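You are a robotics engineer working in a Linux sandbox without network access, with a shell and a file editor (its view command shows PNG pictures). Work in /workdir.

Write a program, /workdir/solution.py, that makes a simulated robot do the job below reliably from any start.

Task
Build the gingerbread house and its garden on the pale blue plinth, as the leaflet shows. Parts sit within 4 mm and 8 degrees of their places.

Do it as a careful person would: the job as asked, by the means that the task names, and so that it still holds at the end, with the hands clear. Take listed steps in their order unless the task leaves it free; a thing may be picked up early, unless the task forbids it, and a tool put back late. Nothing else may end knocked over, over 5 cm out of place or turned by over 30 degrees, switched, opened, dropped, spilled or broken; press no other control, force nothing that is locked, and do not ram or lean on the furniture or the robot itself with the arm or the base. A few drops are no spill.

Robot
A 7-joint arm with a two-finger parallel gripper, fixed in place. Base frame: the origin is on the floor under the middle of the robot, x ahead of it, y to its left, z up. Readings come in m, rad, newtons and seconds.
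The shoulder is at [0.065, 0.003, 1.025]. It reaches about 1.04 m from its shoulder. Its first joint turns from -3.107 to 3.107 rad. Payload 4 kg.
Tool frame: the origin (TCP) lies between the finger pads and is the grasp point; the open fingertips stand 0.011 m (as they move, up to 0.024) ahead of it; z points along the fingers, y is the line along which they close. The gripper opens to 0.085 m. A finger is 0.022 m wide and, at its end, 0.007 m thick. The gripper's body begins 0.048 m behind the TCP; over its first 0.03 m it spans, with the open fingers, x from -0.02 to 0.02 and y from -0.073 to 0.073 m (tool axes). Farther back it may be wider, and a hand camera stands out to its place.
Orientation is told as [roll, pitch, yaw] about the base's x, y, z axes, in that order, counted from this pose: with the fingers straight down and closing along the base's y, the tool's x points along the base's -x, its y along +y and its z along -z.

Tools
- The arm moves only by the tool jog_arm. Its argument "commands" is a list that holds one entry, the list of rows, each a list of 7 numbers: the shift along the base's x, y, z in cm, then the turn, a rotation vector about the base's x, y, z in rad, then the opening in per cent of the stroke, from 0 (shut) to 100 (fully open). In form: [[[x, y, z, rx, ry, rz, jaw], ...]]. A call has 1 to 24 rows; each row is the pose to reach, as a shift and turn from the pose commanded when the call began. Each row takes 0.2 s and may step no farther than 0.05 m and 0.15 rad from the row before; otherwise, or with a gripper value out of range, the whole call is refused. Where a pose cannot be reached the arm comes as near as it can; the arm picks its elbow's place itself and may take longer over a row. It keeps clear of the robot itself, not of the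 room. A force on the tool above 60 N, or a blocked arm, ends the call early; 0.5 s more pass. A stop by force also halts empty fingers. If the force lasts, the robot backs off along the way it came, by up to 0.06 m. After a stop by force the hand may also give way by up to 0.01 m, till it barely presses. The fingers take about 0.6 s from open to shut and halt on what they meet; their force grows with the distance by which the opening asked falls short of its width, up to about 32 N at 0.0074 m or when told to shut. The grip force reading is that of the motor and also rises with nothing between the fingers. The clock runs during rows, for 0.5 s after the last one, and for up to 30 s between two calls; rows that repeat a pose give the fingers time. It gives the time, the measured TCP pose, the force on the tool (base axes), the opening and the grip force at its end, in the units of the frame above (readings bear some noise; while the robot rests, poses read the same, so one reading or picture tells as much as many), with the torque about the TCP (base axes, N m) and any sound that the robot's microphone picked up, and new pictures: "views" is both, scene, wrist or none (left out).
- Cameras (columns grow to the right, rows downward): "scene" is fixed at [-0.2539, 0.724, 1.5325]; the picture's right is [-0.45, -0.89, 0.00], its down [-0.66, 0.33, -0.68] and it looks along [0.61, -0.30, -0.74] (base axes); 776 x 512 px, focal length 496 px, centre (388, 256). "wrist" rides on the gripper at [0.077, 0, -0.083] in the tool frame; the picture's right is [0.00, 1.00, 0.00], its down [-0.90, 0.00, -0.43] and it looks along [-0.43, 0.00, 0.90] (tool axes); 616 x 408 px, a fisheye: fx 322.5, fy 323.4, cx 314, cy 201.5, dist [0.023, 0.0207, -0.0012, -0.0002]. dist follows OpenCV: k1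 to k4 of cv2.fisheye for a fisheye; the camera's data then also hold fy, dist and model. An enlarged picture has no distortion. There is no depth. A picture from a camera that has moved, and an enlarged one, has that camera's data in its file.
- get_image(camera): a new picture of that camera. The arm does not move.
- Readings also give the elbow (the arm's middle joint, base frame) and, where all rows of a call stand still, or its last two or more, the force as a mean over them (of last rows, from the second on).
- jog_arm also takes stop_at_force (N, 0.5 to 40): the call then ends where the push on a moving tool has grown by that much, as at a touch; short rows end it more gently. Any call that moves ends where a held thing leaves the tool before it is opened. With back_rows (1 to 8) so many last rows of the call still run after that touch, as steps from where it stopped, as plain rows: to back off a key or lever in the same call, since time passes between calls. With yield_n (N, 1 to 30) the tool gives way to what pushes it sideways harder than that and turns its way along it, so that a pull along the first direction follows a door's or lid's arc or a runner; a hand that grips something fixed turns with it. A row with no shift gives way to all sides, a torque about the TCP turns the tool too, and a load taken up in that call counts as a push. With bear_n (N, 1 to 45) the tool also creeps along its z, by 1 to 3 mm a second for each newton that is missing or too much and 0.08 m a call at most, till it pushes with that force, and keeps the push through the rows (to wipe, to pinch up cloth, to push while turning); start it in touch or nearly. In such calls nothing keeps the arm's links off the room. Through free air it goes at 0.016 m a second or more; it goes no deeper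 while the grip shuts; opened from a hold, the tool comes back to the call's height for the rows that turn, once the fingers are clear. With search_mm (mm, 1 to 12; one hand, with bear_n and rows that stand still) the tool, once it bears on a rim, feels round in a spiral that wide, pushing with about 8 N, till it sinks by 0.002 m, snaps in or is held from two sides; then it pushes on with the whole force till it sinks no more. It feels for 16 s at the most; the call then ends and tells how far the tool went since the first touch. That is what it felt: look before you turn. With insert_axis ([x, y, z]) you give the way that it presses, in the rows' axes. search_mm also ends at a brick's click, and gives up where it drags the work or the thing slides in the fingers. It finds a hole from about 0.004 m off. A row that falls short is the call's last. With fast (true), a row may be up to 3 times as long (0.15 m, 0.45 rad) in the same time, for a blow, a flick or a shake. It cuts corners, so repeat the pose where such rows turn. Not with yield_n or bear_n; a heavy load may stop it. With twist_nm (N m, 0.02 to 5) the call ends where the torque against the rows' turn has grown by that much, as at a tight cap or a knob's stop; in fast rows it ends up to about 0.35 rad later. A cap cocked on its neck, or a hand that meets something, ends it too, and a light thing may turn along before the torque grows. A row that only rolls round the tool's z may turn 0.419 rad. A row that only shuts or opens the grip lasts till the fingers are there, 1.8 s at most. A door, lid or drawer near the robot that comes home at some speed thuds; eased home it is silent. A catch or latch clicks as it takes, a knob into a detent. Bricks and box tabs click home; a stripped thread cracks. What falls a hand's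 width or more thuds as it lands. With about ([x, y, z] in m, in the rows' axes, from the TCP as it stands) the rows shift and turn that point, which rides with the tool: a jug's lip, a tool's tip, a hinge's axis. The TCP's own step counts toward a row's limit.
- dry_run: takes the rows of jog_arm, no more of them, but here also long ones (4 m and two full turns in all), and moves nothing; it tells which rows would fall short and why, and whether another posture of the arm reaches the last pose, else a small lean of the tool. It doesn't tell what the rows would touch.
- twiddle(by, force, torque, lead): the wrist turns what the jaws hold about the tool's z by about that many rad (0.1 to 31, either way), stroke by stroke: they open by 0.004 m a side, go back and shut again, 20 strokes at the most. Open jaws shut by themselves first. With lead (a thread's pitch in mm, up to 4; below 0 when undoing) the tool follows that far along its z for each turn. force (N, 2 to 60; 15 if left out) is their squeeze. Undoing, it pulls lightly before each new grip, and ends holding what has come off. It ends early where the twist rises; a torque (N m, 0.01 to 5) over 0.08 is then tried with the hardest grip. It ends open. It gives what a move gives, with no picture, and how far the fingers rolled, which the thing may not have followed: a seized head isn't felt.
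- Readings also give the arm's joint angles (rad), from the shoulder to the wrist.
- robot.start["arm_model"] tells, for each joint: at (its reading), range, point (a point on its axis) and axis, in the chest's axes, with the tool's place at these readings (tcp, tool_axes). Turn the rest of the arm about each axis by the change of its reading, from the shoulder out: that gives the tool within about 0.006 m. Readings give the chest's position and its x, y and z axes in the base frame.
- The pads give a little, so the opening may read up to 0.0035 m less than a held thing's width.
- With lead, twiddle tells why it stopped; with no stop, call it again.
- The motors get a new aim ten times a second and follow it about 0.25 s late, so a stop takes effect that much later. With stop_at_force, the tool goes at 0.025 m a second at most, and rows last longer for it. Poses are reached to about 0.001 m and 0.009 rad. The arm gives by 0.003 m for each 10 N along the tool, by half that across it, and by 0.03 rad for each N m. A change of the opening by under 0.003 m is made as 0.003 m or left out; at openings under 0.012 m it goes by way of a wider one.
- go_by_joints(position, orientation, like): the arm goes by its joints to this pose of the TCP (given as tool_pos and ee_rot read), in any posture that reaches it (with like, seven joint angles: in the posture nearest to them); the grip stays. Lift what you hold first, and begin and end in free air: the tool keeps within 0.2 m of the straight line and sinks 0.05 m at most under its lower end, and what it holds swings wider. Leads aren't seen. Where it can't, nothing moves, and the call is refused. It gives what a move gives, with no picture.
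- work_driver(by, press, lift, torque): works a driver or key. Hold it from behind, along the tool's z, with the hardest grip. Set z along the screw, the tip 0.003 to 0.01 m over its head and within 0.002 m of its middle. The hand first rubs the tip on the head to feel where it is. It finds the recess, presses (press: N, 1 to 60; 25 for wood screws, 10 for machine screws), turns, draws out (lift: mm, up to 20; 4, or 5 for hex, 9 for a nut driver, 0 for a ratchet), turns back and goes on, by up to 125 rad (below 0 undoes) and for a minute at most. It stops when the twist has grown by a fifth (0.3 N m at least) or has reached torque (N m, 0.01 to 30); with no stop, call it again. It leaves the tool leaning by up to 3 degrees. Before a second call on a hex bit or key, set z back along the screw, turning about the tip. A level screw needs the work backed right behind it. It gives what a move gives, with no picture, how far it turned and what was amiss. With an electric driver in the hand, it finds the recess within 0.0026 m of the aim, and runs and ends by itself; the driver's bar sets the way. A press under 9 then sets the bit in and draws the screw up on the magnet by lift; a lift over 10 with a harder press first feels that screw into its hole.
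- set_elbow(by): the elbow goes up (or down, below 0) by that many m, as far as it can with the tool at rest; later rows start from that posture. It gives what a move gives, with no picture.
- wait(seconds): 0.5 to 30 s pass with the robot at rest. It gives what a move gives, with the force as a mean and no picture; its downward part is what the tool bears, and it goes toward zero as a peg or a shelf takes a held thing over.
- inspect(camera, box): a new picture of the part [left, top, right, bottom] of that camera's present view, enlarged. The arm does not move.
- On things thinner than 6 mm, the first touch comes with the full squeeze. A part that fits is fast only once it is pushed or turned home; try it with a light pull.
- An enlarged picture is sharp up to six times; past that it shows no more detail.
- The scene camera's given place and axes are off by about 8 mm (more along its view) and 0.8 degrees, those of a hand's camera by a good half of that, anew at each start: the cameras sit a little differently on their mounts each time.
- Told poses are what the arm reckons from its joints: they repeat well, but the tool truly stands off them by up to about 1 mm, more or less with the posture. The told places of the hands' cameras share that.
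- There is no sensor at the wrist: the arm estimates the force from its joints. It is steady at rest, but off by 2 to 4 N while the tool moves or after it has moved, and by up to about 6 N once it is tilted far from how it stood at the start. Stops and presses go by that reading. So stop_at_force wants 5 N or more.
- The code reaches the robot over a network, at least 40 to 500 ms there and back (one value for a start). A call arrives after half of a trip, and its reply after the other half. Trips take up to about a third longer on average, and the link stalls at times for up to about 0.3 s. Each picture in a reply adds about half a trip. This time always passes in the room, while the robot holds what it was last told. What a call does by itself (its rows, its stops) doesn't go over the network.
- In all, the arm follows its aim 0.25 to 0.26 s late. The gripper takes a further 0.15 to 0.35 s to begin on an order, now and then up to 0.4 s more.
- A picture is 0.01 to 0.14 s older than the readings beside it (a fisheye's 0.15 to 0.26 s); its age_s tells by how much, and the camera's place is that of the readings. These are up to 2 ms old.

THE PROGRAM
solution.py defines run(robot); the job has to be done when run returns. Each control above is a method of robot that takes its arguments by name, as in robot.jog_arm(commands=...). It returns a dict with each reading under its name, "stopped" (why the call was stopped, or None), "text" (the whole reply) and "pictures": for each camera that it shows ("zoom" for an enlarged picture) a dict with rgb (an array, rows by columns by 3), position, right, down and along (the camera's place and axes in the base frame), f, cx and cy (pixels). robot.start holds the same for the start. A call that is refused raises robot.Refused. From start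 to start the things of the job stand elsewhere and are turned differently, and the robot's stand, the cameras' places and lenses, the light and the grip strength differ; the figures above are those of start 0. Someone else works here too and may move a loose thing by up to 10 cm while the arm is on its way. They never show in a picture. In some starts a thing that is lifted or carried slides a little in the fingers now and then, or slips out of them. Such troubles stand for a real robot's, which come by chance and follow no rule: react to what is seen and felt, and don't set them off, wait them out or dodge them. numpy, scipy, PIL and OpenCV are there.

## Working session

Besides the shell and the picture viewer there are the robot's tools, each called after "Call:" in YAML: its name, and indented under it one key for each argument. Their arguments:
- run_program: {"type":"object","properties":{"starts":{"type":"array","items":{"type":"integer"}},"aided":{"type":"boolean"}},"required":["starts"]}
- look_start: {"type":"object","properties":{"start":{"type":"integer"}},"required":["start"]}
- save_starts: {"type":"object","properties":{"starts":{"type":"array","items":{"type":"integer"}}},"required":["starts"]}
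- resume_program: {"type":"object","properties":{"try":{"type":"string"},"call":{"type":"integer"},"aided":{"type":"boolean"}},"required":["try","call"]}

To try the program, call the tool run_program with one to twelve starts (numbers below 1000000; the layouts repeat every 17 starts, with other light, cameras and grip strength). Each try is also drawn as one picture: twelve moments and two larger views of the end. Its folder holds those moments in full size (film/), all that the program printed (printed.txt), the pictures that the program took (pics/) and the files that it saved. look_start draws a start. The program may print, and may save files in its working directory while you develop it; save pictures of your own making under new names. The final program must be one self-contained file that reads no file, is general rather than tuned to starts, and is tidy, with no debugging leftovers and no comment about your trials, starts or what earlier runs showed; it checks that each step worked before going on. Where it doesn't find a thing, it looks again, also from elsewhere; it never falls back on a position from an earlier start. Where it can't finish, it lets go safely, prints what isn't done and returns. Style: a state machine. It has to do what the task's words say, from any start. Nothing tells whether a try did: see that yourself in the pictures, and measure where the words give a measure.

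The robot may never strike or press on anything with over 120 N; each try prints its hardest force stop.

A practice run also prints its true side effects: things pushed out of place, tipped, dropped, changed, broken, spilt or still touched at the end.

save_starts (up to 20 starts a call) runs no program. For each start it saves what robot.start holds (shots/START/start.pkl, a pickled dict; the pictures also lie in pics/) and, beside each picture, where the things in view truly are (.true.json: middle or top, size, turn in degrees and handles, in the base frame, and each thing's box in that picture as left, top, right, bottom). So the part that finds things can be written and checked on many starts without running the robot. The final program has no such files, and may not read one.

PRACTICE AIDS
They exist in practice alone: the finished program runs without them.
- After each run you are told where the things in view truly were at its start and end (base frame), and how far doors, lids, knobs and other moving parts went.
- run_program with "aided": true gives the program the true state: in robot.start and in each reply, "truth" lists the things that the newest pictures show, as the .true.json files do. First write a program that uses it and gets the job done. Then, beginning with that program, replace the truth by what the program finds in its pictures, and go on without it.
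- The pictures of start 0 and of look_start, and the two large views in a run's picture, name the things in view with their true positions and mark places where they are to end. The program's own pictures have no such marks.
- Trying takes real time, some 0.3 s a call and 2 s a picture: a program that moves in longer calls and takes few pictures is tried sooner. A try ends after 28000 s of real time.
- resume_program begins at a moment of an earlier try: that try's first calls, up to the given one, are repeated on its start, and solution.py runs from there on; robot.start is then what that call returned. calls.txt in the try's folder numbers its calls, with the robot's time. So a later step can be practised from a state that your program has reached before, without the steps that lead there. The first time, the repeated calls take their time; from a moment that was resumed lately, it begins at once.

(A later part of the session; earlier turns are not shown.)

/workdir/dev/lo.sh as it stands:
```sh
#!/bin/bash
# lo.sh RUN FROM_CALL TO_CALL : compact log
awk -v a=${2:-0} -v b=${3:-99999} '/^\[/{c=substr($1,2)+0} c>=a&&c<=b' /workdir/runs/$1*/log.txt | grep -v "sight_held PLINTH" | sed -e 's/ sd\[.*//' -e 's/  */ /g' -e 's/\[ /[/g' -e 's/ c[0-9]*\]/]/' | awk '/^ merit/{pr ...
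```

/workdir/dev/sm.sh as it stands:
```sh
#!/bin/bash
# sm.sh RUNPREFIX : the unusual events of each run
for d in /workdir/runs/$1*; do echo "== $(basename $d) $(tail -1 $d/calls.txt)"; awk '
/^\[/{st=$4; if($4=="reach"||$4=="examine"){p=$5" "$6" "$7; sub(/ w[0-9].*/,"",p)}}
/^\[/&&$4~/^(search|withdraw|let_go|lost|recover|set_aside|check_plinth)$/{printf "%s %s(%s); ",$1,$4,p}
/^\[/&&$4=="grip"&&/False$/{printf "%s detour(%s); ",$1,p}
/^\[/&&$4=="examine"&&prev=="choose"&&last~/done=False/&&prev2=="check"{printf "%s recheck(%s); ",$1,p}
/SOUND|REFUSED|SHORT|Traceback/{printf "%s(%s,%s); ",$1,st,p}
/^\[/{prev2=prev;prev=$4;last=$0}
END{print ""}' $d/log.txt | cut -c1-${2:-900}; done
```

Call:
run_program:
  starts: [44,49,51,52,53,54,55,56,57,58]

```text
start 44: the program ran to its end; ended at 1556 s after 1362 calls; force stops 0; side effects: none; picture: runs/026_start44/film.png
truly, at the start (base frame, m): candy stick middle [0.064, 0.559, 0.76], turned -45.0 degrees; window gable middle [0.315, 0.605, 0.781], turned -45.0 degrees; side wall middle [0.226, 0.693, 0.762], turned -45.0 degrees; side wall middle [0.195, 0.661, 0.762], turned -45.0 degrees; chocolate chimney middle [0.711, 0.112, 0.745], turned -48.0 degrees; door gable middle [0.283, 0.573, 0.781], turned -45.0 degrees; dark tree half middle [0.156, 0.636, 0.76], turned -45.0 degrees; dark tree half middle [0.216, 0.576, 0.76], turned -45.0 degrees; biscuit door middle [0.276, 0.516, 0.755], turned -45.0 degrees; gingerbread figure middle [0.244, 0.484, 0.763], turned -45.0 degrees; wafer fence middle [0.124, 0.605, 0.749], turned -45.0 degrees; wafer fence middle [0.184, 0.544, 0.749], turned -45.0 degrees; light tree half middle [0.467, 0.141, 0.759], turned -45.0 degrees; roof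 panel middle [0.346, 0.179, 0.735], turned 45.0 degrees; gumdrop middle [0.004, 0.553, 0.74], turned -11.0 degrees; light tree half middle [0.527, 0.081, 0.759], turned -45.0 degrees
truly, at the end (base frame, m): candy stick middle [0.329, 0.328, 0.761], turned -132.0 degrees; window gable middle [0.464, 0.421, 0.782], turned -45.0 degrees; side wall middle [0.465, 0.356, 0.763], turned 45.0 degrees; chocolate chimney middle [0.455, 0.412, 0.851], turned 135.0 degrees; door gable middle [0.399, 0.356, 0.782], turned -45.0 degrees; dark tree half middle [0.364, 0.471, 0.761], turned 135.0 degrees; dark tree half middle [0.514, 0.321, 0.761], turned -45.0 degrees; biscuit door middle [0.395, 0.326, 0.756], turned -135.0 degrees; gingerbread figure middle [0.33, 0.392, 0.764], turned -44.0 degrees; wafer fence middle [0.297, 0.359, 0.75], turned 135.0 degrees; wafer fence middle [0.403, 0.254, 0.75], turned 135.0 degrees; light tree half middle [0.365, 0.471, 0.775], turned 45.0 degrees; roof panel middle [0.408, 0.412, 0.824], turned 135.0 degrees; gumdrop middle [0.431, 0.289, 0.744], turned 2.0 degrees; light tree half middle [0.514, 0.321, 0.775], turned 45.0 degrees; roof panel middle [0.456, 0.365, 0.824], turned -45.0 degrees
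the house and its garden are built

start 49: the program ran to its end; ended at 1238 s after 906 calls; force stops 0; side effects: none; picture: runs/026_start49/film.png
truly, at the start (base frame, m): candy stick middle [0.028, 0.523, 0.76], turned -45.0 degrees; window gable middle [0.279, 0.569, 0.781], turned -45.0 degrees; side wall middle [0.191, 0.658, 0.762], turned -45.0 degrees; side wall middle [0.159, 0.626, 0.762], turned -45.0 degrees; chocolate chimney middle [0.366, 0.118, 0.745], turned 145.0 degrees; door gable middle [0.248, 0.537, 0.781], turned -45.0 degrees; dark tree half middle [0.12, 0.601, 0.76], turned -45.0 degrees; dark tree half middle [0.18, 0.541, 0.76], turned -45.0 degrees; biscuit door middle [0.241, 0.481, 0.755], turned -45.0 degrees; gingerbread figure middle [0.209, 0.449, 0.763], turned -45.0 degrees; wafer fence middle [0.089, 0.569, 0.749], turned -45.0 degrees; wafer fence middle [0.149, 0.509, 0.749], turned -45.0 degrees; light tree half middle [0.431, 0.106, 0.759], turned -45.0 degrees; roof panel middle [0.543, 0.209, 0.736], turned 138.0 degrees; gumdrop middle [0.108, 0.501, 0.74], turned -131.0 degrees; light tree half middle [0.491, 0.046, 0.759], turned -45.0 degrees
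truly, at the end (base frame, m): candy stick middle [0.293, 0.293, 0.761], turned -103.0 degrees; window gable middle [0.428, 0.386, 0.782], turned -45.0 degrees; side wall middle [0.429, 0.321, 0.763], turned 45.0 degrees; chocolate chimney middle [0.418, 0.376, 0.851], turned 135.0 degrees; door gable middle [0.364, 0.321, 0.782], turned -45.0 degrees; dark tree half middle [0.328, 0.436, 0.761], turned 135.0 degrees; dark tree half middle [0.478, 0.285, 0.761], turned -45.0 degrees; biscuit door middle [0.359, 0.291, 0.756], turned -135.0 degrees; gingerbread figure middle [0.294, 0.357, 0.764], turned -45.0 degrees; wafer fence middle [0.261, 0.325, 0.75], turned 136.0 degrees; wafer fence middle [0.367, 0.218, 0.75], turned -45.0 degrees; light tree half middle [0.328, 0.436, 0.775], turned 45.0 degrees; roof panel middle [0.372, 0.377, 0.824], turned -45.0 degrees; gumdrop middle [0.394, 0.253, 0.744], turned -85.0 degrees; light tree half middle [0.478, 0.286, 0.775], turned 45.0 degrees; roof panel middle [0.42, 0.33, 0.824], turned -45.0 degrees
the house and its garden are built

start 51: the program ran to its end; ended at 1288 s after 889 calls; force stops 0; side effects: none; picture: runs/026_start51/film.png
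truly, at the start (base frame, m): candy stick middle [0.064, 0.629, 0.76], turned -45.0 degrees; window gable middle [0.315, 0.675, 0.781], turned -45.0 degrees; side wall middle [0.226, 0.764, 0.762], turned -45.0 degrees; side wall middle [0.195, 0.732, 0.762], turned -45.0 degrees; chocolate chimney middle [0.649, 0.088, 0.742], turned -58.0 degrees; door gable middle [0.283, 0.643, 0.781], turned -45.0 degrees; dark tree half middle [0.156, 0.707, 0.76], turned -45.0 degrees; dark tree half middle [0.216, 0.647, 0.76], turned -45.0 degrees; biscuit door middle [0.276, 0.587, 0.755], turned -45.0 degrees; gingerbread figure middle [0.244, 0.555, 0.763], turned -45.0 degrees; wafer fence middle [0.124, 0.675, 0.749], turned -45.0 degrees; wafer fence middle [0.184, 0.615, 0.749], turned -45.0 degrees; light tree half middle [0.467, 0.212, 0.759], turned -45.0 degrees; roof panel middle [0.615, 0.356, 0.736], turned 113.0 degrees; gumdrop middle [0.004, 0.57, 0.729], turned -45.0 degrees; light tree half middle [0.527, 0.152, 0.759], turned -45.0 degrees
truly, at the end (base frame, m): candy stick middle [0.328, 0.399, 0.761], turned -45.0 degrees; window gable middle [0.464, 0.492, 0.782], turned -45.0 degrees; side wall middle [0.464, 0.427, 0.763], turned -135.0 degrees; chocolate chimney middle [0.454, 0.482, 0.851], turned -45.0 degrees; door gable middle [0.399, 0.427, 0.782], turned -45.0 degrees; dark tree half middle [0.364, 0.542, 0.761], turned 135.0 degrees; dark tree half middle [0.513, 0.392, 0.761], turned -45.0 degrees; biscuit door middle [0.395, 0.397, 0.756], turned -135.0 degrees; gingerbread figure middle [0.329, 0.463, 0.764], turned -44.0 degrees; wafer fence middle [0.296, 0.43, 0.75], turned 135.0 degrees; wafer fence middle [0.403, 0.325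, 0.75], turned -45.0 degrees; light tree half middle [0.364, 0.541, 0.775], turned -135.0 degrees; roof panel middle [0.408, 0.483, 0.824], turned 135.0 degrees; gumdrop middle [0.43, 0.359, 0.744], turned -150.0 degrees; light tree half middle [0.513, 0.392, 0.775], turned 45.0 degrees; roof panel middle [0.455, 0.435, 0.824], turned 135.0 degrees
the house and its garden are built

start 52: the program ran to its end; ended at 1095 s after 882 calls; force stops 0; side effects: none; picture: runs/026_start52/film.png
truly, at the start (base frame, m): candy stick middle [0.064, 0.629, 0.76], turned -45.0 degrees; window gable middle [0.315, 0.675, 0.781], turned -45.0 degrees; side wall middle [0.226, 0.764, 0.762], turned -45.0 degrees; side wall middle [0.195, 0.732, 0.762], turned -45.0 degrees; chocolate chimney middle [0.677, 0.149, 0.745], turned 77.0 degrees; door gable middle [0.283, 0.643, 0.781], turned -45.0 degrees; dark tree half middle [0.156, 0.707, 0.76], turned -45.0 degrees; dark tree half middle [0.216, 0.647, 0.76], turned -45.0 degrees; biscuit door middle [0.276, 0.587, 0.755], turned -45.0 degrees; gingerbread figure middle [0.244, 0.555, 0.763], turned -45.0 degrees; wafer fence middle [0.124, 0.675, 0.749], turned -45.0 degrees; wafer fence middle [0.184, 0.615, 0.749], turned -45.0 degrees; light tree half middle [0.467, 0.212, 0.759], turned -45.0 degrees; roof panel middle [0.594, 0.325, 0.736], turned -45.0 degrees; gumdrop middle [0.025, 0.728, 0.734], turned 155.0 degrees; light tree half middle [0.527, 0.152, 0.759], turned -45.0 degrees
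truly, at the end (base frame, m): candy stick middle [0.328, 0.399, 0.761], turned -105.0 degrees; window gable middle [0.464, 0.492, 0.782], turned -45.0 degrees; side wall middle [0.399, 0.493, 0.763], turned -135.0 degrees; side wall middle [0.464, 0.427, 0.763], turned -135.0 degrees; chocolate chimney middle [0.453, 0.482, 0.851], turned 135.0 degrees; door gable middle [0.399, 0.427, 0.782], turned -45.0 degrees; dark tree half middle [0.364, 0.542, 0.761], turned 135.0 degrees; dark tree half middle [0.514, 0.392, 0.761], turned -45.0 degrees; biscuit door middle [0.395, 0.398, 0.756], turned -135.0 degrees; gingerbread figure middle [0.329, 0.463, 0.764], turned -46.0 degrees; wafer fence middle [0.296, 0.43, 0.75], turned 135.0 degrees; wafer fence middle [0.402, 0.325, 0.75], turned 135.0 degrees; light tree half middle [0.363, 0.542, 0.775], turned 45.0 degrees; roof panel middle [0.407, 0.483, 0.824], turned -45.0 degrees; gumdrop middle [0.431, 0.359, 0.744], turned -170.0 degrees; light tree half middle [0.513, 0.392, 0.775], turned 45.0 degrees
the house and its garden are built

start 53: the program ran to its end; ended at 1580 s after 1069 calls; force stops 0; side effects: none; picture: runs/026_start53/film.png
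truly, at the start (base frame, m): candy stick middle [0.028, 0.665, 0.76], turned -45.0 degrees; window gable middle [0.279, 0.711, 0.781], turned -45.0 degrees; side wall middle [0.191, 0.799, 0.762], turned -45.0 degrees; side wall middle [0.159, 0.767, 0.762], turned -45.0 degrees; chocolate chimney middle [0.547, 0.238, 0.745], turned 53.0 degrees; door gable middle [0.248, 0.679, 0.781], turned -45.0 degrees; dark tree half middle [0.12, 0.742, 0.76], turned -45.0 degrees; dark tree half middle [0.18, 0.682, 0.76], turned -45.0 degrees; biscuit door middle [0.241, 0.622, 0.755], turned -45.0 degrees; gingerbread figure middle [0.209, 0.59, 0.763], turned -45.0 degrees; wafer fence middle [0.089, 0.711, 0.749], turned -45.0 degrees; wafer fence middle [0.149, 0.651, 0.749], turned -45.0 degrees; light tree half middle [0.431, 0.247, 0.759], turned -45.0 degrees; roof panel middle [0.603, 0.382, 0.736], turned 126.0 degrees; gumdrop middle [0.042, 0.698, 0.74], turned 160.0 degrees; light tree half middle [0.491, 0.187, 0.759], turned -45.0 degrees
truly, at the end (base frame, m): candy stick middle [0.293, 0.434, 0.761], turned 120.0 degrees; window gable middle [0.429, 0.527, 0.782], turned -45.0 degrees; side wall middle [0.364, 0.528, 0.763], turned -135.0 degrees; side wall middle [0.429, 0.462, 0.763], turned -135.0 degrees; chocolate chimney middle [0.42, 0.519, 0.851], turned 135.0 degrees; door gable middle [0.364, 0.462, 0.782], turned -45.0 degrees; dark tree half middle [0.478, 0.427, 0.761], turned -45.0 degrees; biscuit door middle [0.36, 0.433, 0.756], turned -135.0 degrees; gingerbread figure middle [0.294, 0.498, 0.764], turned -45.0 degrees; wafer fence middle [0.261, 0.466, 0.75], turned -44.0 degrees; wafer fence middle [0.367, 0.36, 0.75], turned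 -44.0 degrees; light tree half middle [0.328, 0.577, 0.775], turned -135.0 degrees; roof panel middle [0.372, 0.519, 0.824], turned 135.0 degrees; gumdrop middle [0.395, 0.395, 0.744], turned 171.0 degrees; light tree half middle [0.478, 0.427, 0.775], turned 45.0 degrees; roof panel middle [0.424, 0.474, 0.824], turned 135.0 degrees
stopped: stopped in row 9: the held thing left the tool; the commanded pose is now the measured one
the chimney has left the fingers
stopped: stopped in row 6: the force on the tool changed by as much as was asked; the commanded pose now lies on the row's line, as far along as the tool got
stopped: stopped in row 3: the force on the tool changed by as much as was asked; the commanded pose now lies on the row's line, as far along as the tool got
not done: right roof panel

start 54: the program ran to its end; ended at 2016 s after 1152 calls; force stops 0; side effects: none; picture: runs/026_start54/film.png
truly, at the start (base frame, m): candy stick middle [0.028, 0.523, 0.76], turned -45.0 degrees; window gable middle [0.279, 0.569, 0.781], turned -45.0 degrees; side wall middle [0.191, 0.658, 0.762], turned -45.0 degrees; side wall middle [0.159, 0.626, 0.762], turned -45.0 degrees; chocolate chimney middle [0.472, 0.015, 0.745], turned 126.0 degrees; door gable middle [0.248, 0.537, 0.781], turned -45.0 degrees; dark tree half middle [0.12, 0.601, 0.76], turned -45.0 degrees; dark tree half middle [0.18, 0.541, 0.76], turned -45.0 degrees; biscuit door middle [0.241, 0.481, 0.755], turned -45.0 degrees; gingerbread figure middle [0.209, 0.449, 0.763], turned -45.0 degrees; wafer fence middle [0.089, 0.569, 0.749], turned -45.0 degrees; wafer fence middle [0.149, 0.509, 0.749], turned -45.0 degrees; light tree half middle [0.431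, 0.106, 0.759], turned -45.0 degrees; roof panel middle [0.622, 0.181, 0.736], turned -136.0 degrees; gumdrop middle [0.272, 0.756, 0.734], turned 160.0 degrees; light tree half middle [0.491, 0.046, 0.759], turned -45.0 degrees
truly, at the end (base frame, m): candy stick middle [0.293, 0.293, 0.761], turned -75.0 degrees; window gable middle [0.429, 0.386, 0.782], turned -45.0 degrees; side wall middle [0.429, 0.321, 0.763], turned -135.0 degrees; chocolate chimney middle [0.419, 0.377, 0.851], turned -45.0 degrees; door gable middle [0.364, 0.321, 0.782], turned -45.0 degrees; dark tree half middle [0.328, 0.436, 0.761], turned -45.0 degrees; dark tree half middle [0.478, 0.286, 0.761], turned 135.0 degrees; biscuit door middle [0.36, 0.291, 0.756], turned 45.0 degrees; gingerbread figure middle [0.294, 0.357, 0.764], turned -45.0 degrees; wafer fence middle [0.261, 0.325, 0.75], turned -45.0 degrees; wafer fence middle [0.367, 0.219, 0.75], turned 135.0 degrees; light tree half middle [0.329, 0.436, 0.775], turned -135.0 degrees; roof panel middle [0.42, 0.329, 0.824], turned -45.0 degrees; gumdrop middle [0.395, 0.253, 0.744], turned 177.0 degrees; light tree half middle [0.478, 0.286, 0.775], turned -135.0 degrees; roof panel middle [0.373, 0.377, 0.824], turned -45.0 degrees
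stopped: the arm fell short of its goal
the house and its garden are built

start 55: the program ran to its end; ended at 1394 s after 886 calls; force stops 0; side effects: none; picture: runs/026_start55/film.png
truly, at the start (base frame, m): candy stick middle [-0.007, 0.629, 0.76], turned -45.0 degrees; window gable middle [0.244, 0.675, 0.781], turned -45.0 degrees; side wall middle [0.156, 0.764, 0.762], turned -45.0 degrees; side wall middle [0.124, 0.732, 0.762], turned -45.0 degrees; chocolate chimney middle [0.339, 0.199, 0.742], turned 54.0 degrees; door gable middle [0.212, 0.643, 0.781], turned -45.0 degrees; dark tree half middle [0.085, 0.707, 0.76], turned -45.0 degrees; dark tree half middle [0.145, 0.647, 0.76], turned -45.0 degrees; biscuit door middle [0.205, 0.587, 0.755], turned -45.0 degrees; gingerbread figure middle [0.173, 0.555, 0.763], turned -45.0 degrees; wafer fence middle [0.053, 0.675, 0.749], turned -45.0 degrees; wafer fence middle [0.113, 0.615, 0.749], turned -45.0 degrees; light tree half middle [0.396, 0.212, 0.759], turned -45.0 degrees; roof panel middle [0.57, 0.322, 0.736], turned -46.0 degrees; gumdrop middle [0.033, 0.774, 0.734], turned 28.0 degrees; light tree half middle [0.456, 0.152, 0.759], turned -45.0 degrees
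truly, at the end (base frame, m): candy stick middle [0.257, 0.399, 0.761], turned 135.0 degrees; window gable middle [0.393, 0.492, 0.782], turned -45.0 degrees; side wall middle [0.328, 0.493, 0.763], turned -135.0 degrees; side wall middle [0.394, 0.427, 0.763], turned -135.0 degrees; chocolate chimney middle [0.383, 0.482, 0.851], turned 135.0 degrees; door gable middle [0.328, 0.427, 0.782], turned -45.0 degrees; dark tree half middle [0.293, 0.541, 0.761], turned 135.0 degrees; dark tree half middle [0.443, 0.392, 0.761], turned -45.0 degrees; biscuit door middle [0.324, 0.398, 0.756], turned -135.0 degrees; gingerbread figure middle [0.258, 0.463, 0.764], turned -45.0 degrees; wafer fence middle [0.226, 0.431, 0.75], turned 135.0 degrees; wafer fence middle [0.332, 0.325, 0.75], turned -45.0 degrees; light tree half middle [0.293, 0.542, 0.775], turned 45.0 degrees; roof panel middle [0.337, 0.483, 0.824], turned 135.0 degrees; gumdrop middle [0.36, 0.36, 0.744], turned 61.0 degrees; light tree half middle [0.443, 0.391, 0.775], turned 45.0 degrees
the house and its garden are built

start 56: the program ran to its end; ended at 1116 s after 856 calls; force stops 0; side effects: none; picture: runs/026_start56/film.png
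truly, at the start (base frame, m): candy stick middle [0.39, 0.5, 0.76], turned -90.0 degrees; window gable middle [0.6, 0.355, 0.781], turned -90.0 degrees; side wall middle [0.6, 0.48, 0.762], turned -90.0 degrees; side wall middle [0.555, 0.48, 0.762], turned -90.0 degrees; chocolate chimney middle [0.526, -0.209, 0.745], turned 86.0 degrees; door gable middle [0.555, 0.355, 0.781], turned -90.0 degrees; dark tree half middle [0.51, 0.49, 0.76], turned -90.0 degrees; dark tree half middle [0.51, 0.405, 0.76], turned -90.0 degrees; biscuit door middle [0.51, 0.32, 0.755], turned -90.0 degrees; gingerbread figure middle [0.465, 0.32, 0.763], turned -90.0 degrees; wafer fence middle [0.465, 0.49, 0.749], turned -90.0 degrees; wafer fence middle [0.465, 0.405, 0.749], turned -90.0 degrees; light tree half middle [0.38, -0.08, 0.759], turned -90.0 degrees; roof panel middle [0.642, -0.103, 0.734], turned -2.0 degrees; gumdrop middle [0.424, 0.424, 0.74], turned -13.0 degrees; light tree half middle [0.38, -0.165, 0.759], turned -90.0 degrees
truly, at the end (base frame, m): candy stick middle [0.414, 0.15, 0.761], turned -135.0 degrees; window gable middle [0.576, 0.12, 0.782], turned -90.0 degrees; side wall middle [0.53, 0.073, 0.763], turned 180.0 degrees; chocolate chimney middle [0.562, 0.12, 0.851], turned 90.0 degrees; door gable middle [0.484, 0.12, 0.782], turned -90.0 degrees; dark tree half middle [0.54, 0.226, 0.761], turned 91.0 degrees; dark tree half middle [0.54, 0.014, 0.761], turned -90.0 degrees; biscuit door middle [0.46, 0.102, 0.756], turned 180.0 degrees; gingerbread figure middle [0.46, 0.195, 0.764], turned -90.0 degrees; wafer fence middle [0.414, 0.195, 0.75], turned -90.0 degrees; wafer fence middle [0.414, 0.045, 0.75], turned -90.0 degrees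; light tree half middle [0.54, 0.226, 0.775], turned 0.0 degrees; roof panel middle [0.53, 0.154, 0.824], turned -90.0 degrees; gumdrop middle [0.458, 0.05, 0.744], turned -133.0 degrees; light tree half middle [0.54, 0.014, 0.775], turned 0.0 degrees; roof panel middle [0.531, 0.086, 0.824], turned 90.0 degrees
the house and its garden are built

start 57: the program ran to its end; ended at 1142 s after 886 calls; force stops 0; side effects: none; picture: runs/026_start57/film.png
truly, at the start (base frame, m): candy stick middle [0.099, 0.523, 0.76], turned -45.0 degrees; window gable middle [0.35, 0.569, 0.781], turned -45.0 degrees; side wall middle [0.262, 0.658, 0.762], turned -45.0 degrees; side wall middle [0.23, 0.626, 0.762], turned -45.0 degrees; chocolate chimney middle [0.648, -0.099, 0.731], turned 30.0 degrees; door gable middle [0.318, 0.537, 0.781], turned -45.0 degrees; dark tree half middle [0.191, 0.601, 0.76], turned -45.0 degrees; dark tree half middle [0.251, 0.541, 0.76], turned -45.0 degrees; biscuit door middle [0.311, 0.481, 0.755], turned -45.0 degrees; gingerbread figure middle [0.279, 0.449, 0.763], turned -45.0 degrees; wafer fence middle [0.159, 0.569, 0.749], turned -45.0 degrees; wafer fence middle [0.219, 0.509, 0.749], turned -45.0 degrees; light tree half middle [0.502, 0.106, 0.759], turned -45.0 degrees; roof panel middle [0.629, 0.219, 0.736], turned -45.0 degrees; gumdrop middle [0.011, 0.641, 0.734], turned -163.0 degrees; light tree half middle [0.562, 0.046, 0.759], turned -45.0 degrees
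truly, at the end (base frame, m): candy stick middle [0.364, 0.293, 0.761], turned 15.0 degrees; window gable middle [0.5, 0.386, 0.782], turned -45.0 degrees; side wall middle [0.434, 0.386, 0.763], turned -135.0 degrees; side wall middle [0.5, 0.321, 0.763], turned -135.0 degrees; chocolate chimney middle [0.49, 0.376, 0.851], turned 135.0 degrees; door gable middle [0.435, 0.321, 0.782], turned -45.0 degrees; dark tree half middle [0.399, 0.436, 0.761], turned -45.0 degrees; dark tree half middle [0.549, 0.285, 0.761], turned 135.0 degrees; biscuit door middle [0.43, 0.291, 0.756], turned 46.0 degrees; gingerbread figure middle [0.364, 0.357, 0.764], turned -45.0 degrees; wafer fence middle [0.332, 0.324, 0.75], turned -46.0 degrees; wafer fence middle [0.438, 0.218, 0.75], turned -45.0 degrees; light tree half middle [0.399, 0.435, 0.775], turned -135.0 degrees; roof panel middle [0.443, 0.377, 0.824], turned 135.0 degrees; gumdrop middle [0.466, 0.253, 0.744], turned 104.0 degrees; light tree half middle [0.549, 0.286, 0.775], turned 46.0 degrees
the house and its garden are built

start 58: the program ran to its end; ended at 1096 s after 850 calls; force stops 0; side effects: none; picture: runs/026_start58/film.png
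truly, at the start (base frame, m): candy stick middle [0.028, 0.665, 0.76], turned -45.0 degrees; window gable middle [0.279, 0.711, 0.781], turned -45.0 degrees; side wall middle [0.191, 0.799, 0.762], turned -45.0 degrees; side wall middle [0.159, 0.767, 0.762], turned -45.0 degrees; chocolate chimney middle [0.543, 0.099, 0.745], turned -82.0 degrees; door gable middle [0.248, 0.679, 0.781], turned -45.0 degrees; dark tree half middle [0.12, 0.742, 0.76], turned -45.0 degrees; dark tree half middle [0.18, 0.682, 0.76], turned -45.0 degrees; biscuit door middle [0.241, 0.622, 0.755], turned -45.0 degrees; gingerbread figure middle [0.209, 0.59, 0.763], turned -45.0 degrees; wafer fence middle [0.089, 0.711, 0.749], turned -45.0 degrees; wafer fence middle [0.149, 0.651, 0.749], turned -45.0 degrees; light tree half middle [0.431, 0.247, 0.759], turned -45.0 degrees; roof panel middle [0.691, 0.333, 0.736], turned 156.0 degrees; gumdrop middle [0.014, 0.786, 0.734], turned -112.0 degrees; light tree half middle [0.491, 0.187, 0.759], turned -45.0 degrees
truly, at the end (base frame, m): candy stick middle [0.293, 0.434, 0.761], turned -128.0 degrees; window gable middle [0.429, 0.527, 0.782], turned -45.0 degrees; side wall middle [0.363, 0.528, 0.763], turned -135.0 degrees; side wall middle [0.429, 0.462, 0.763], turned -135.0 degrees; chocolate chimney middle [0.419, 0.518, 0.851], turned -45.0 degrees; door gable middle [0.363, 0.463, 0.782], turned -45.0 degrees; dark tree half middle [0.328, 0.577, 0.761], turned 135.0 degrees; dark tree half middle [0.478, 0.427, 0.761], turned -45.0 degrees; biscuit door middle [0.359, 0.433, 0.756], turned -135.0 degrees; gingerbread figure middle [0.294, 0.499, 0.764], turned -46.0 degrees; wafer fence middle [0.261, 0.466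, 0.75], turned -45.0 degrees; wafer fence middle [0.367, 0.36, 0.75], turned -45.0 degrees; light tree half middle [0.328, 0.577, 0.775], turned -135.0 degrees; roof panel middle [0.372, 0.519, 0.824], turned 135.0 degrees; gumdrop middle [0.394, 0.395, 0.744], turned -114.0 degrees; light tree half middle [0.478, 0.427, 0.775], turned -135.0 degrees
the house and its garden are built
```

```bash
cd /workdir && bash dev/sm.sh 026 1500
```

```text
== 026_start44 1362 1555.5 s jog_arm
[72 withdraw(door gable); [93 withdraw(door gable); [114 withdraw(door gable); [135 withdraw(door gable); [156 withdraw(door gable); [192 recheck(door gable); [233 withdraw(door gable); [254 withdraw(door gable); [275 withdraw(door gable); [301 withdraw(door gable); [322 withdraw(door gable); [348 recheck(door gable); [877 withdraw(figure); [898 withdraw(figure); [924 withdraw(figure); [940 withdraw(figure); [961 withdraw(figure); [1148 recheck(left candy stick); 
== 026_start49 906 1238.1 s jog_arm
[448 recheck(left dark tree); [781 withdraw(left candy stick); 
== 026_start51 889 1287.6 s jog_arm
[613 detour(orange gumdrop); 
== 026_start52 882 1094.8 s jog_arm
[330 search(chimney); 
== 026_start53 1069 1579.4 s jog_arm
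[161 detour(left wall); [296 let_go(right roof panel); [306 search(right roof panel); [419 recover(chimney); [423 lost(chimney); [425 search(chimney); [758 withdraw(orange gumdrop); [764 recover(orange gumdrop); [779 recover(orange gumdrop); 
== 026_start54 1152 2016.2 s jog_arm
[285 search(ridge roll); SHORT(reach,ridge roll); SHORT(reach,ridge roll); SHORT(reach,ridge roll); SHORT(reach,ridge roll); SHORT(reach,ridge roll); SHORT(reach,ridge roll); [356 recover(ridge roll); SHORT(recover,ridge roll); [364 search(ridge roll); [434 let_go(ridge roll); [454 let_go(ridge roll); [475 let_go(ridge roll); [496 let_go(ridge roll); [517 let_go(ridge roll); 
== 026_start55 886 1393.6 s jog_arm

== 026_start56 856 1115.5 s set_elbow

== 026_start57 886 1142.2 s jog_arm
[324 detour(chimney); 
== 026_start58 850 1096.1 s jog_arm
SHORT(insert,right candy stick); 
```

View /workdir/runs/026_start53/film.png

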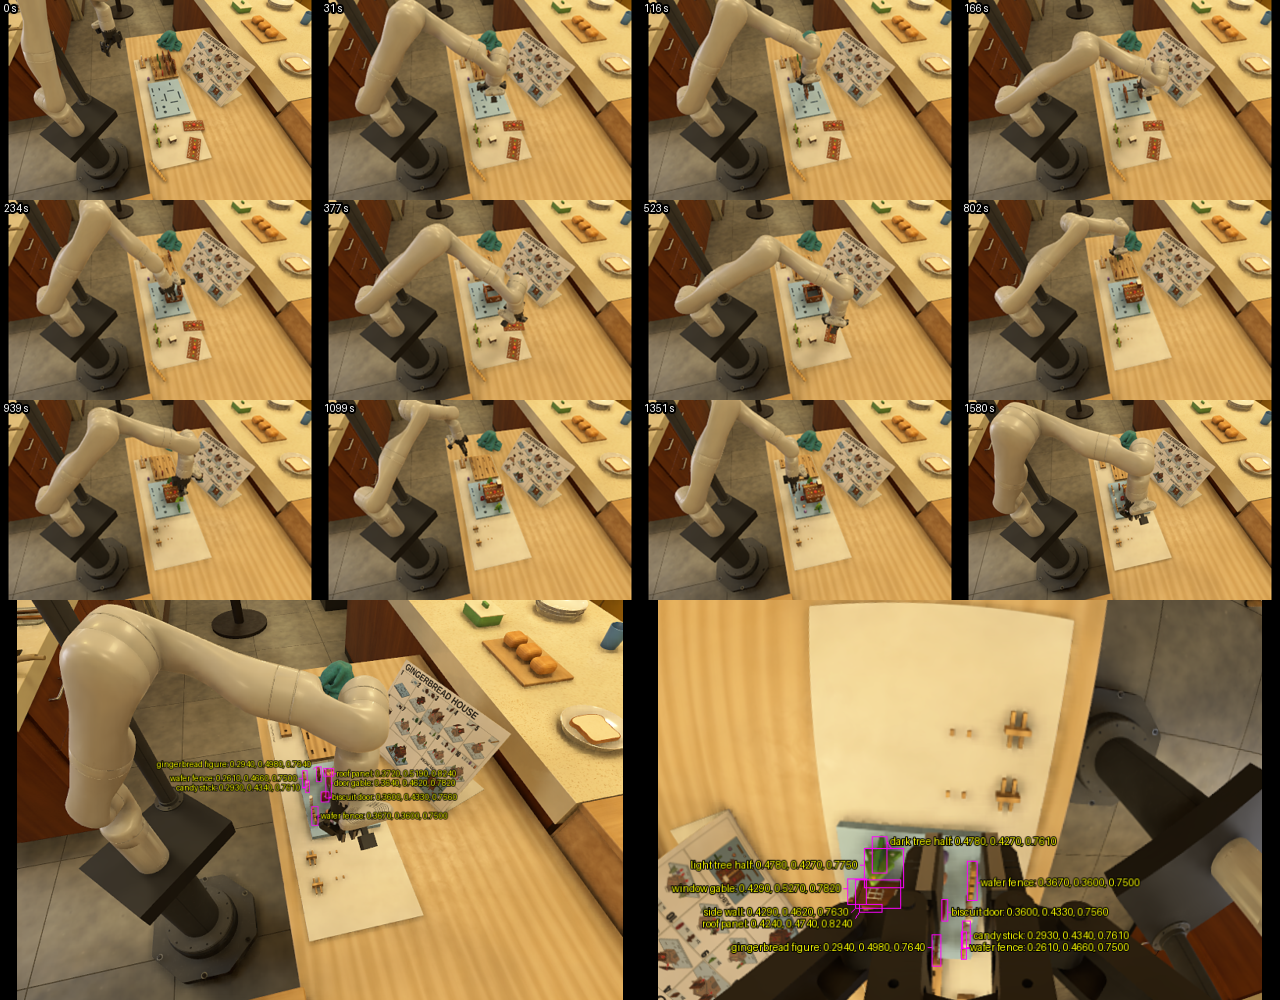

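```bash
cd /workdir && bash dev/lo.sh 026_start53 270 480 150
```

```text
[270 t416] release w18.0 g5.7 F[-1. 2. 3.] off[0.1 -0.3 1.2][-0.8 -0. 0.1] done=False
[272 t423] check w27.2 g0.1 F[-0. 3. -0.] off[0. 0. 0.][0. 0. 0.] done=False
 fit71 confirm PANEL m0.52 d[-0.3 0.1 1.1][-0.8 -0.1 0.1]
[275 t424] choose left roof panel w27.2 g0.0 F[-0. 3. -0.] off[-0.3 0.1 1.1][-0.8 -0.1 0.1] done=True
[275 t424] examine right roof panel w27.2 g0.0 F[-0. 3. -0.] 
 fit72 examine PANEL m0.65 d[0.4 0.8 -1.1][-2.6 1. -0.1]
[283 t440] reach right roof panel w27.2 g0.0 F[-1. 1. 1.] 
 fit73 sight_part PANEL m0.70 d[-0.4 -0.6 0.1][-0.6 -0.2 0.1]
[289 t454] grip w31.1 g0.0 F[-1. 1. 0.] plan 0.1 g0.0 pk0.0 z[0. -0. -1.] x[-0.4 -0.9 0. ] -> z[0. 0.6 -0.8] x[1. -0. -0.] r2 True
 fit74 sight_part PANEL m0.00 d[-1.2 0.1 0.2][-0.2 1. -0.6]
[296 t464] let_go w15.1 g0.1 F[-1. 1. 0.] 
[298 t467] choose right roof panel w31.1 g0.1 F[0. -1. 0.] off[25.1 -317.5 113.7][-22.2 -35.7 -111.9] done=False
[298 t467] examine right roof panel w31.1 g0.1 F[0. -1. 0.] 
 fit75 examine PANEL m0.00 d[-0.3 0.5 0.8][0.9 1.4 1.1]
 at_rest right roof panel m0.03 [63. -338. -4.] up[-0. 0. 1.] x[0.3 -1. -0. ]
 seated right roof panel m0.00 
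[306 t480] search right roof panel w31.1 g0.1 F[1. 1. -0.] 
 locate right roof panel m0.62 [70. -265. -6.] up[-0. 0. 1.] x[0.5 0.9 -0. ]
 seated right roof panel m0.01 [30. -33. 81.] up[0. 0.6 0.8] x[1. 0. 0.]
[317 t498] examine right roof panel w31.1 g0.0 F[-1. 0. -1.] 
 fit76 examine PANEL m0.68 d[-0.3 -0.1 -0.2][-1. -0.6 0. ]
[325 t514] reach right roof panel w31.1 g0.1 F[0. 0. 0.] 
 fit77 sight_part PANEL m0.69 d[-0.7 -0.4 0.2][-0.6 -0.2 -0. ]
[331 t526] grip w31.1 g0.0 F[-1. -0. 1.] plan 0.1 g0.0 pk0.0 z[0. -0. -1.] x[-0.5 -0.9 0. ] -> z[0. 0.6 -0.8] x[1. -0. -0.] r2 True
 fit78 sight_part PANEL m0.70 d[-0.1 0. 0. ][-0. 0.1 0.1]
 ask 16.0 -> 18.0/3.5
 ask 15.5 -> 18.0/5.9
[336 t533] lift w18.0 g5.9 F[-1. -0. 1.] 
[337 t535] carry w18.0 g5.2 F[-2. 0. 0.] 
[339 t542] approach w18.0 g5.0 F[-1. -1. -0.] 
 fit80 sight_held PANEL m0.46 d[0.2 -0. -0.1][0. -0.1 -0.3]
[345 t548] align w18.0 g5.7 F[-1. -3. 0.] off[0.2 24.8 33. ][0.1 -0.1 -0.4] done=False
 fit82 sight_held PANEL m0.48 d[0.1 -0.1 -0.2][0.1 0.2 -0.1]
[349 t549] insert w18.0 g5.6 F[-1. -3. 0.] off[0.1 9.4 12.3][0. 0.2 -0.5] done=False
 fit84 sight_held PANEL m0.44 d[0.1 0.2 0.5][0.2 -0.3 0.3]
[355 t555] release w18.0 g5.2 F[-0. -3. 0.] off[0. -0.1 0.8][0.1 -0.2 0.4] done=False
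[357 t561] check w27.2 g0.0 F[-1. -1. -2.] off[0. 0. 0.][0. 0. 0.] done=False
 fit85 confirm PANEL m0.49 d[-0.2 -0.6 1.2][0.4 -0.6 -0.1]
[360 t562] choose right roof panel w27.2 g0.0 F[-1. -1. -2.] off[-0.2 -0.6 1.2][0.4 -0.6 -0.1] done=True
[360 t562] examine ridge roll w27.2 g0.0 F[-1. -1. -2.] 
 fit86 examine ROLL m0.62 d[-0.8 -0.1 0.2][2.2 -1.4 0.2]
[367 t574] reach ridge roll w27.2 g0.1 F[-0. 0. 1.] 
 fit87 sight_part ROLL m0.46 d[-0.7 0.2 -0. ][0. -0. -0.2]
[373 t593] grip w27.2 g0.1 F[-0. 1. 1.] plan 3.0 g0.3 pk0.5 z[-0. 0.1 -1. ] x[0.5 -0.9 -0.1] -> z[0. -0. -1.] x[1. -0. -0.] r2 True
 fit88 sight_part ROLL m0.38 d[-0.2 -0.1 0.2][0. 0.2 -0.1]
 ask 10.5 -> 12.1/3.9
[376 t596] lift w12.1 g3.9 F[-1. 1. 1.] 
[377 t598] carry w12.1 g3.5 F[-1. 1. -2.] 
[378 t603] approach w12.1 g3.8 F[-2. 0. -0.] 
 fit90 sight_held ROLL m0.39 d[0.5 1. 1.8][0.4 -0.7 0.1]
[384 t608] align w12.1 g3.6 F[-1. 1. 1.] off[-0. 0.9 36.6][0.4 -0.7 0. ] done=False
 fit92 sight_held ROLL m0.45 d[0.1 0.3 0.9][0.3 1. 0. ]
[388 t609] insert w12.1 g4.2 F[-1. 1. 1.] off[0.4 0.4 10.9][0.2 1.1 -0. ] done=False
 fit94 sight_held ROLL m0.43 d[0.1 0.2 0.8][0.2 -0.2 -0.1]
[394 t615] release w12.1 g4.1 F[-2. 1. 0.] off[0.5 0.2 2.3][0.2 -0. 0. ] done=False
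[396 t621] check w21.6 g0.0 F[-0. 2. -0.] off[0. 0. 0.][0. 0. 0.] done=False
 fit95 confirm ROLL m0.70 d[0.3 -0.7 2.2][-1.6 -0.3 0.1]
[399 t622] choose ridge roll w21.6 g0.1 F[-0. 2. -0.] off[0.3 -0.7 2.2][-1.6 -0.3 0.1] done=True
[399 t622] examine chimney w21.6 g0.1 F[-0. 2. -0.] 
 fit96 examine CHIMNEY m0.48 d[-0.9 0.9 1.1][-0.2 0.1 0.5]
 at_rest chimney m0.48 [-46. -288. 3.] up[-0. -0. 1.] x[1. 0.1 -0. ]
 seated chimney m0.00 
[406 t635] reach chimney w21.6 g0.0 F[0. 1. 0.] 
 fit97 sight_part CHIMNEY m0.57 d[0.9 -0.5 0.3][0.8 -0.1 0.1]
[412 t654] grip w49.7 g0.0 F[-1. 0. -0.] plan 0.3 g0.3 pk0.0 z[-0. -0. -1.] x[-0.1 1. -0. ] -> z[0. -0. -1.] x[1. -0. -0.] r2 True
 fit98 sight_part CHIMNEY m0.67 d[0. 0.1 0.5][0.3 -0.2 0.1]
 ask 34.5 -> 36.4/4.9
 ask 34.0 -> 36.4/5.6
[417 t660] lift w36.4 g5.6 F[-1. 0. -1.] 
[418 t662] carry w36.4 g5.4 F[1. 1. -2.] 
 STOPPED jog_arm stopped in row 9: the held thing left the tool; the commanded pose is [0.4879, 0.3683, 0.8602] [0.3, 0.0, -0.5] 0.034 0.0
[419 t665] recover w34.0 g0.0 F[0. 0. -0.] 
 fit100 sight_held CHIMNEY m0.02 d[0.3 0.7 0.4][0.1 -0.3 -0.3]
[423 t666] lost w34.0 g0.1 F[-0. 0. -1.] 
[425 t671] search chimney w45.2 g0.1 F[0. 1. -1.] 
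 locate chimney m0.54 [-9. -194. 3.] up[-0. 0. 1.] x[-0.9 0.4 -0. ]
 seated chimney m0.00 
[437 t690] examine chimney w45.2 g0.2 F[-1. -0. 1.] 
 fit101 examine CHIMNEY m0.48 d[0.1 -0.1 1.7][-0.2 -0.2 0.1]
 at_rest chimney m0.48 [-9. -194. 3.] up[0. 0. 1.] x[0.9 -0.4 0. ]
 seated chimney m0.00 
[445 t705] reach chimney w45.2 g0.1 F[-0. 0. -1.] 
 fit102 sight_part CHIMNEY m0.60 d[0.3 -0.6 0.3][0.7 -0.2 0.1]
[451 t719] grip w49.1 g0.0 F[-1. 0. 0.] plan 0.3 g0.3 pk0.0 z[0. -0. -1.] x[-0.4 -0.9 -0. ] -> z[0. -0. -1.] x[1. -0. -0.] r2 True
 fit103 sight_part CHIMNEY m0.70 d[0.1 -0. 0.5][0.4 -0.1 0.1]
 ask 34.5 -> 36.4/6.5
[454 t723] lift w36.4 g6.5 F[-1. 0. 0.] 
[455 t725] carry w36.4 g6.4 F[0. 1. -0.] 
[456 t730] approach w36.4 g6.4 F[-1. -0. -2.] 
 fit105 sight_held CHIMNEY m0.64 d[-0.1 0.9 1.7][-0.3 0.1 -0.4]
[462 t736] align w36.4 g6.6 F[-1. 0. -0.] off[0. 0.4 49.7][-0.2 0.1 -0.5] done=False
 fit107 sight_held CHIMNEY m0.67 d[-0.1 0.3 0.6][-0. 0. -0.1]
[466 t737] insert w36.4 g6.8 F[-1. 0. -0.] off[-0.2 0.5 23.4][-0.1 0.2 -0. ] done=False
 fit109 sight_held CHIMNEY m0.66 d[0.3 -0.3 -0.5][0. -0.1 0.1]
[472 t743] release w36.4 g6.7 F[-1. -1. 3.] off[-0. 0.7 1.3][0.1 -0.1 0.1] done=False
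[474 t749] check w44.8 g0.0 F[-1. 1. -1.] off[0. 0. 0.][0. 0. 0.] done=False
 fit110 confirm CHIMNEY m0.70 d[0.1 0.4 1.8][0.1 -0.3 0.2]
[477 t750] choose chimney w44.8 g0.1 F[-1. 1. -1.] off[0.1 0.4 1.8][0.1 -0.3 0.2] done=True
[477 t750] reach right dark tree half w44.8 g0.1 F[-1. 1. -1.] 
 fit111 sight_part DARK_TREE m0.73 d[0.6 -0.4 -0.2][-0. -0.2 -0.1]
```

```bash
cd /workdir && bash dev/lo.sh 026_start53 740 800 150; bash dev/lo.sh 026_start53 940 1100 130
```

```text
[742 t1132] approach w17.6 g2.0 F[-1. 1. 1.] 
 fit185 sight_held ORANGE_GUMDROP m0.45 d[-3.4 0.2 1.4][0.1 2.4 0. ]
[748 t1137] align w17.6 g2.5 F[-1. 0. 0.] off[-3.4 -0.6 43.1][0.1 2.3 0. ] done=False
 fit187 sight_held ORANGE_GUMDROP m0.24 d[-0.6 0.3 0. ][-0.1 0.5 0.1]
[752 t1138] insert w17.6 g2.8 F[-1. 0. 0.] off[-0. -0. 17.5][-0.1 0.5 0. ] done=False
 fit189 sight_held ORANGE_GUMDROP m0.48 d[14.4 0. 34. ][0.1 -5.5 -0.5]
[758 t1144] withdraw w17.6 g2.2 F[-1. 0. 1.] off[14.2 -0.2 40.8][0. -5.5 -0.4] done=False
[759 t1146] align w17.6 g3.2 F[-1. 0. 1.] off[14.2 -0.2 40.8][0. -5.5 -0.4] done=False
 fit191 sight_held ORANGE_GUMDROP m0.38 d[-1.7 0.2 1.4][-0. -1.8 0.2]
 STOPPED jog_arm stopped in row 6: the force on the tool changed by as much as was aske [0.3934, 0.3893, 0.7677] [-1.9, 0.1, 1.3] 0.0176 2.8
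[764 t1150] recover w17.6 g2.8 F[-2. 0. 1.] 
 fit193 sight_held ORANGE_GUMDROP m0.29 d[-1.2 0.3 8. ][-0.3 -13.9 0.2]
[769 t1154] carry w17.3 g2.1 F[-3. -0. 1.] 
[773 t1161] approach w17.3 g2.1 F[-1. 1. 2.] 
 fit195 sight_held ORANGE_GUMDROP m0.12 d[3. 0.2 3.6][-0.2 1.2 0.2]
 STOPPED jog_arm stopped in row 3: the force on the tool changed by as much as was aske [0.3905, 0.3786, 0.767] [-1.9, 1.3, 2.4] 0.0173 2.0
[779 t1166] recover w17.3 g2.0 F[-2. 1. 2.] 
 fit197 sight_held ORANGE_GUMDROP m0.53 d[-24.8 -0.1 -24.5][-0.2 1.1 0.2]
[784 t1170] carry w17.6 g2.1 F[-2. 2. -1.] 
[788 t1176] approach w17.6 g2.4 F[-1. 1. 0.] 
 fit199 sight_held ORANGE_GUMDROP m0.56 d[0.1 -0.2 0.4][-0. 0.2 0.2]
[794 t1182] align w17.6 g2.7 F[-2. 1. 0.] off[-0.2 -0.8 41.6][-0. -0.1 0. ] done=False
 fit201 sight_held ORANGE_GUMDROP m0.48 d[-0.3 -0. 0. ][-0.1 -0. 0. ]
[798 t1183] insert w17.6 g2.1 F[-2. 1. -0.] off[-0.1 0.1 17.2][-0.1 -0.2 0. ] done=False
 fit203 sight_held ORANGE_GUMDROP m0.48 d[-0.1 -0.1 -0. ][-0.1 0.1 0.1]

[941 t1385] approach w6.8 g2.4 F[-1. 0. 0.] 
 fit240 sight_held FENCE m0.37 d[0.3 0.3 1.3][0.5 0.1 -0.5]
[947 t1391] align w6.8 g2.0 F[-1. 0. 1.] off[0.2 -0.2 43.1][0.3 0.1 -0.6] done=False
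 fit242 sight_held FENCE m0.30 d[-0.2 -0. -0.2][0.3 0.2 -0.6]
[951 t1392] insert w6.8 g2.1 F[-1. 0. 1.] off[0.1 -0.5 17.6][0.5 0.2 -0.4] done=False
 fit244 sight_held FENCE m0.35 d[0.6 -0.3 0.6][0.3 -0.3 0.3]
 fit246 sight_held FENCE m0.24 d[0. -0.1 0.2][0.1 -0.1 -0.1]
[962 t1402] release w6.8 g2.7 F[-0. 0. 3.] off[-0.1 -0. 0.7][0.2 -0. -0.2] done=False
[964 t1408] check w16.0 g0.0 F[-1. 1. -1.] off[0. 0. 0.][0. 0. 0.] done=False
 fit247 confirm FENCE m0.42 d[-0.3 -0.1 1.4][0.3 -0.2 0.4]
[967 t1408] choose right fence w16.0 g0.0 F[-1. 1. -1.] off[-0.3 -0.1 1.4][0.3 -0.2 0.4] done=True
[967 t1408] reach left fence w16.0 g0.0 F[-1. 1. -1.] 
 fit248 sight_part FENCE m0.55 d[-0.9 -1.2 0.1][0.2 -0.2 0.1]
[971 t1418] grip w20.0 g0.1 F[-1. -1. 0.] plan 1.5 g1.0 pk0.0 z[0. 0.2 -1. ] x[0. 1. 0.2] -> z[0. 0.2 -1. ] x[0. 1. 0.2] r2 True
 fit249 sight_part FENCE m0.49 d[-0.6 0.2 0.1][0.1 0.4 -0.1]
 ask 6.2 -> 7.2/3.0
[974 t1422] lift w7.2 g3.0 F[-1. -1. 0.] 
[975 t1424] carry w6.8 g3.0 F[-1. -1. 1.] 
[977 t1429] approach w6.8 g3.1 F[-0. 0. 1.] 
 fit251 sight_held FENCE m0.29 d[1.6 0.4 2.2][0.5 -1.3 -0.7]
[983 t1434] align w6.8 g3.4 F[-1. 0. -1.] off[1.6 0.3 43.8][0.5 -1.3 -0.8] done=False
 fit253 sight_held FENCE m0.22 d[-0.4 -0. -0.1][0.3 0.1 -0. ]
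[987 t1435] insert w6.8 g2.8 F[-1. 0. -1.] off[-0.1 -0.3 17.5][0.1 -0.1 -0.2] done=False
 fit255 sight_held FENCE m0.21 d[-0.3 -0.3 -0. ][-0.1 0.5 0.5]
 fit257 sight_held FENCE m0.24 d[-0.2 -0.5 0.2][0.1 -0.6 0.3]
[998 t1445] release w7.2 g3.3 F[-0. -1. 3.] off[-0.5 0. 1. ][0.1 -0.3 0.4] done=False
[1000 t1451] check w16.0 g0.0 F[-2. 0. -1.] off[0. 0. 0.][0. 0. 0.] done=False
 fit258 confirm FENCE m0.39 d[-0.6 -0.5 1.2][0.2 -0.4 0.9]
[1003 t1452] choose left fence w16.0 g0.1 F[-2. 0. -1.] off[-0.6 -0.5 1.2][0.2 -0.4 0.9] done=True
[1003 t1452] review w16.0 g0.1 F[-2. 0. -1.] 
 fit259 review PLINTH m0.49 d[0.1 0.4 0. ][-0. 0. 0.]
 fit260 review PLINTH m0.49 d[0.1 0.4 0. ][-0. 0. 0.]
 fit261 confirm PANEL m0.53 d[0.5 -0.3 -0.7][0.5 0.1 0.2]
 fit262 confirm PANEL m0.50 d[5.2 1.1 -1.2][-0.3 0.6 0.4]
 fit263 confirm ROLL m0.61 d[-0.4 1.2 -0.5][-0.6 0.4 0.1]
 fit264 confirm CHIMNEY m0.59 d[-0.4 2. -0.6][0.1 0.1 -0.5]
 fit265 confirm LIGHT_TREE m0.48 d[-0.7 -0.4 -1. ][-0.7 0.3 0.6]
 fit266 confirm LIGHT_TREE m0.47 d[0.3 0.6 -2.2][0.3 0. -0.5]
 fit267 confirm DOOR m0.57 d[0.5 -0.5 -0. ][0.4 0.2 -1.5]
 fit268 confirm FIGURE m0.43 d[1.2 0.2 0.9][-0.1 -0.1 0.4]
 fit269 confirm ORANGE_GUMDROP m0.67 d[-0.1 -0.1 -0.3][1.3 -1. -0. ]
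 fit270 confirm PURPLE_GUMDROP m0.75 d[0.3 0.1 0. ][-0.2 1. 0.1]
 fit271 confirm CANDY m0.52 d[0.5 0.5 0.4][0.8 -0. 0. ]
 fit272 confirm CANDY m0.55 d[-0.3 0.4 -0.1][0.5 1. 0.1]
 fit273 confirm FENCE m0.28 d[0.1 0. -1.3][-0. 0.3 0.1]
 fit274 confirm FENCE m0.28 d[0.5 0.3 -1.3][-0.3 0.7 0.3]
[1028 t1494] choose w16.0 g0.1 F[-1. 1. -1.] 
[1028 t1494] examine right roof panel w16.0 g0.1 F[-1. 1. -1.] 
 fit275 examine PANEL m0.53 d[-0.6 0.3 0.6][0.1 0. -0.3]
 at_rest right roof panel m0.00 
 seated right roof panel m0.53 [35. -33. 82.] up[-0. 0.6 0.8] x[1. 0. -0.]
[1037 t1523] reach right roof panel w16.0 g0.2 F[-1. -1. -0.] 
[1037 t1523] choose right roof panel w16.0 g0.2 F[-1. -1. -0.] 
[1037 t1523] examine right roof panel w16.0 g0.2 F[-1. -1. -0.] 
 fit276 examine PANEL m0.52 d[0.2 -0.4 -0.2][-0.6 0. 0. ]
 at_rest right roof panel m0.19 [38. -16. 9.] up[0.1 -0.1 1. ] x[1. -0. 0.1]
 seated right roof panel m0.52 [35. -33. 81.] up[-0. 0.6 0.8] x[1. 0. -0.]
[1044 t1537] reach right roof panel w16.0 g0.1 F[-1. 0. 1.] 
[1044 t1537] choose right roof panel w16.0 g0.1 F[-1. 0. 1.] 
[1044 t1537] examine right roof panel w16.0 g0.1 F[-1. 0. 1.] 
 fit277 examine PANEL m0.56 d[0.4 -0. -0.7][0.4 -0. 0. ]
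 at_rest right roof panel m0.17 [46. -20. 11.] up[0. -0. 1.] x[-1. -0. 0.]
 seated right roof panel m0.56 [35. -33. 81.] up[0. 0.6 0.8] x[1. 0. 0.]
[1050 t1546] reach right roof panel w16.0 g0.0 F[-0. 0. 0.] 
[1050 t1546] choose right roof panel w16.0 g0.0 F[-0. 0. 0.] 
[1050 t1546] examine right roof panel w16.0 g0.0 F[-0. 0. 0.] 
 fit278 examine PANEL m0.56 d[-0.2 0.3 0.5][-0. 0.2 -0.1]
 at_rest right roof panel m0.13 [47. -21. 12.] up[0. -0. 1.] x[-1. -0. 0.]
 seated right roof panel m0.56 [35. -33. 81.] up[-0. 0.6 0.8] x[1. 0. -0.]
[1056 t1556] reach right roof panel w16.0 g0.0 F[-2. 0. 0.] 
[1056 t1556] choose right roof panel w16.0 g0.0 F[-2. 0. 0.] 
[1056 t1556] examine right roof panel w16.0 g0.0 F[-2. 0. 0.] 
 fit279 examine PANEL m0.55 d[-0. -0.1 -0.4][-0. -0.1 0.1]
 at_rest right roof panel m0.19 [47. -20. 13.] up[0. -0. 1.] x[-1. -0. 0.]
 seated right roof panel m0.55 [35. -33. 81.] up[0. 0.6 0.8] x[1. 0. 0.]
[1062 t1567] reach right roof panel w16.0 g0.0 F[-1. -0. 1.] 
[1062 t1567] choose right roof panel w16.0 g0.0 F[-1. -0. 1.] 
[1062 t1567] examine right roof panel w16.0 g0.0 F[-1. -0. 1.] 
 fit280 examine PANEL m0.52 d[0.1 -0. 0.3][-0.2 -0. -0.2]
 at_rest right roof panel m0.00 
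 seated right roof panel m0.52 [35. -33. 81.] up[-0. 0.6 0.8] x[1. -0. -0.]
[1068 t1576] reach right roof panel w16.0 g0.2 F[-2. -2. -1.] 
[1068 t1576] choose right roof panel w16.0 g0.2 F[-2. -2. -1.] 
[1068 t1576] finish w16.0 g0.2 F[-2. -2. -1.] 
```

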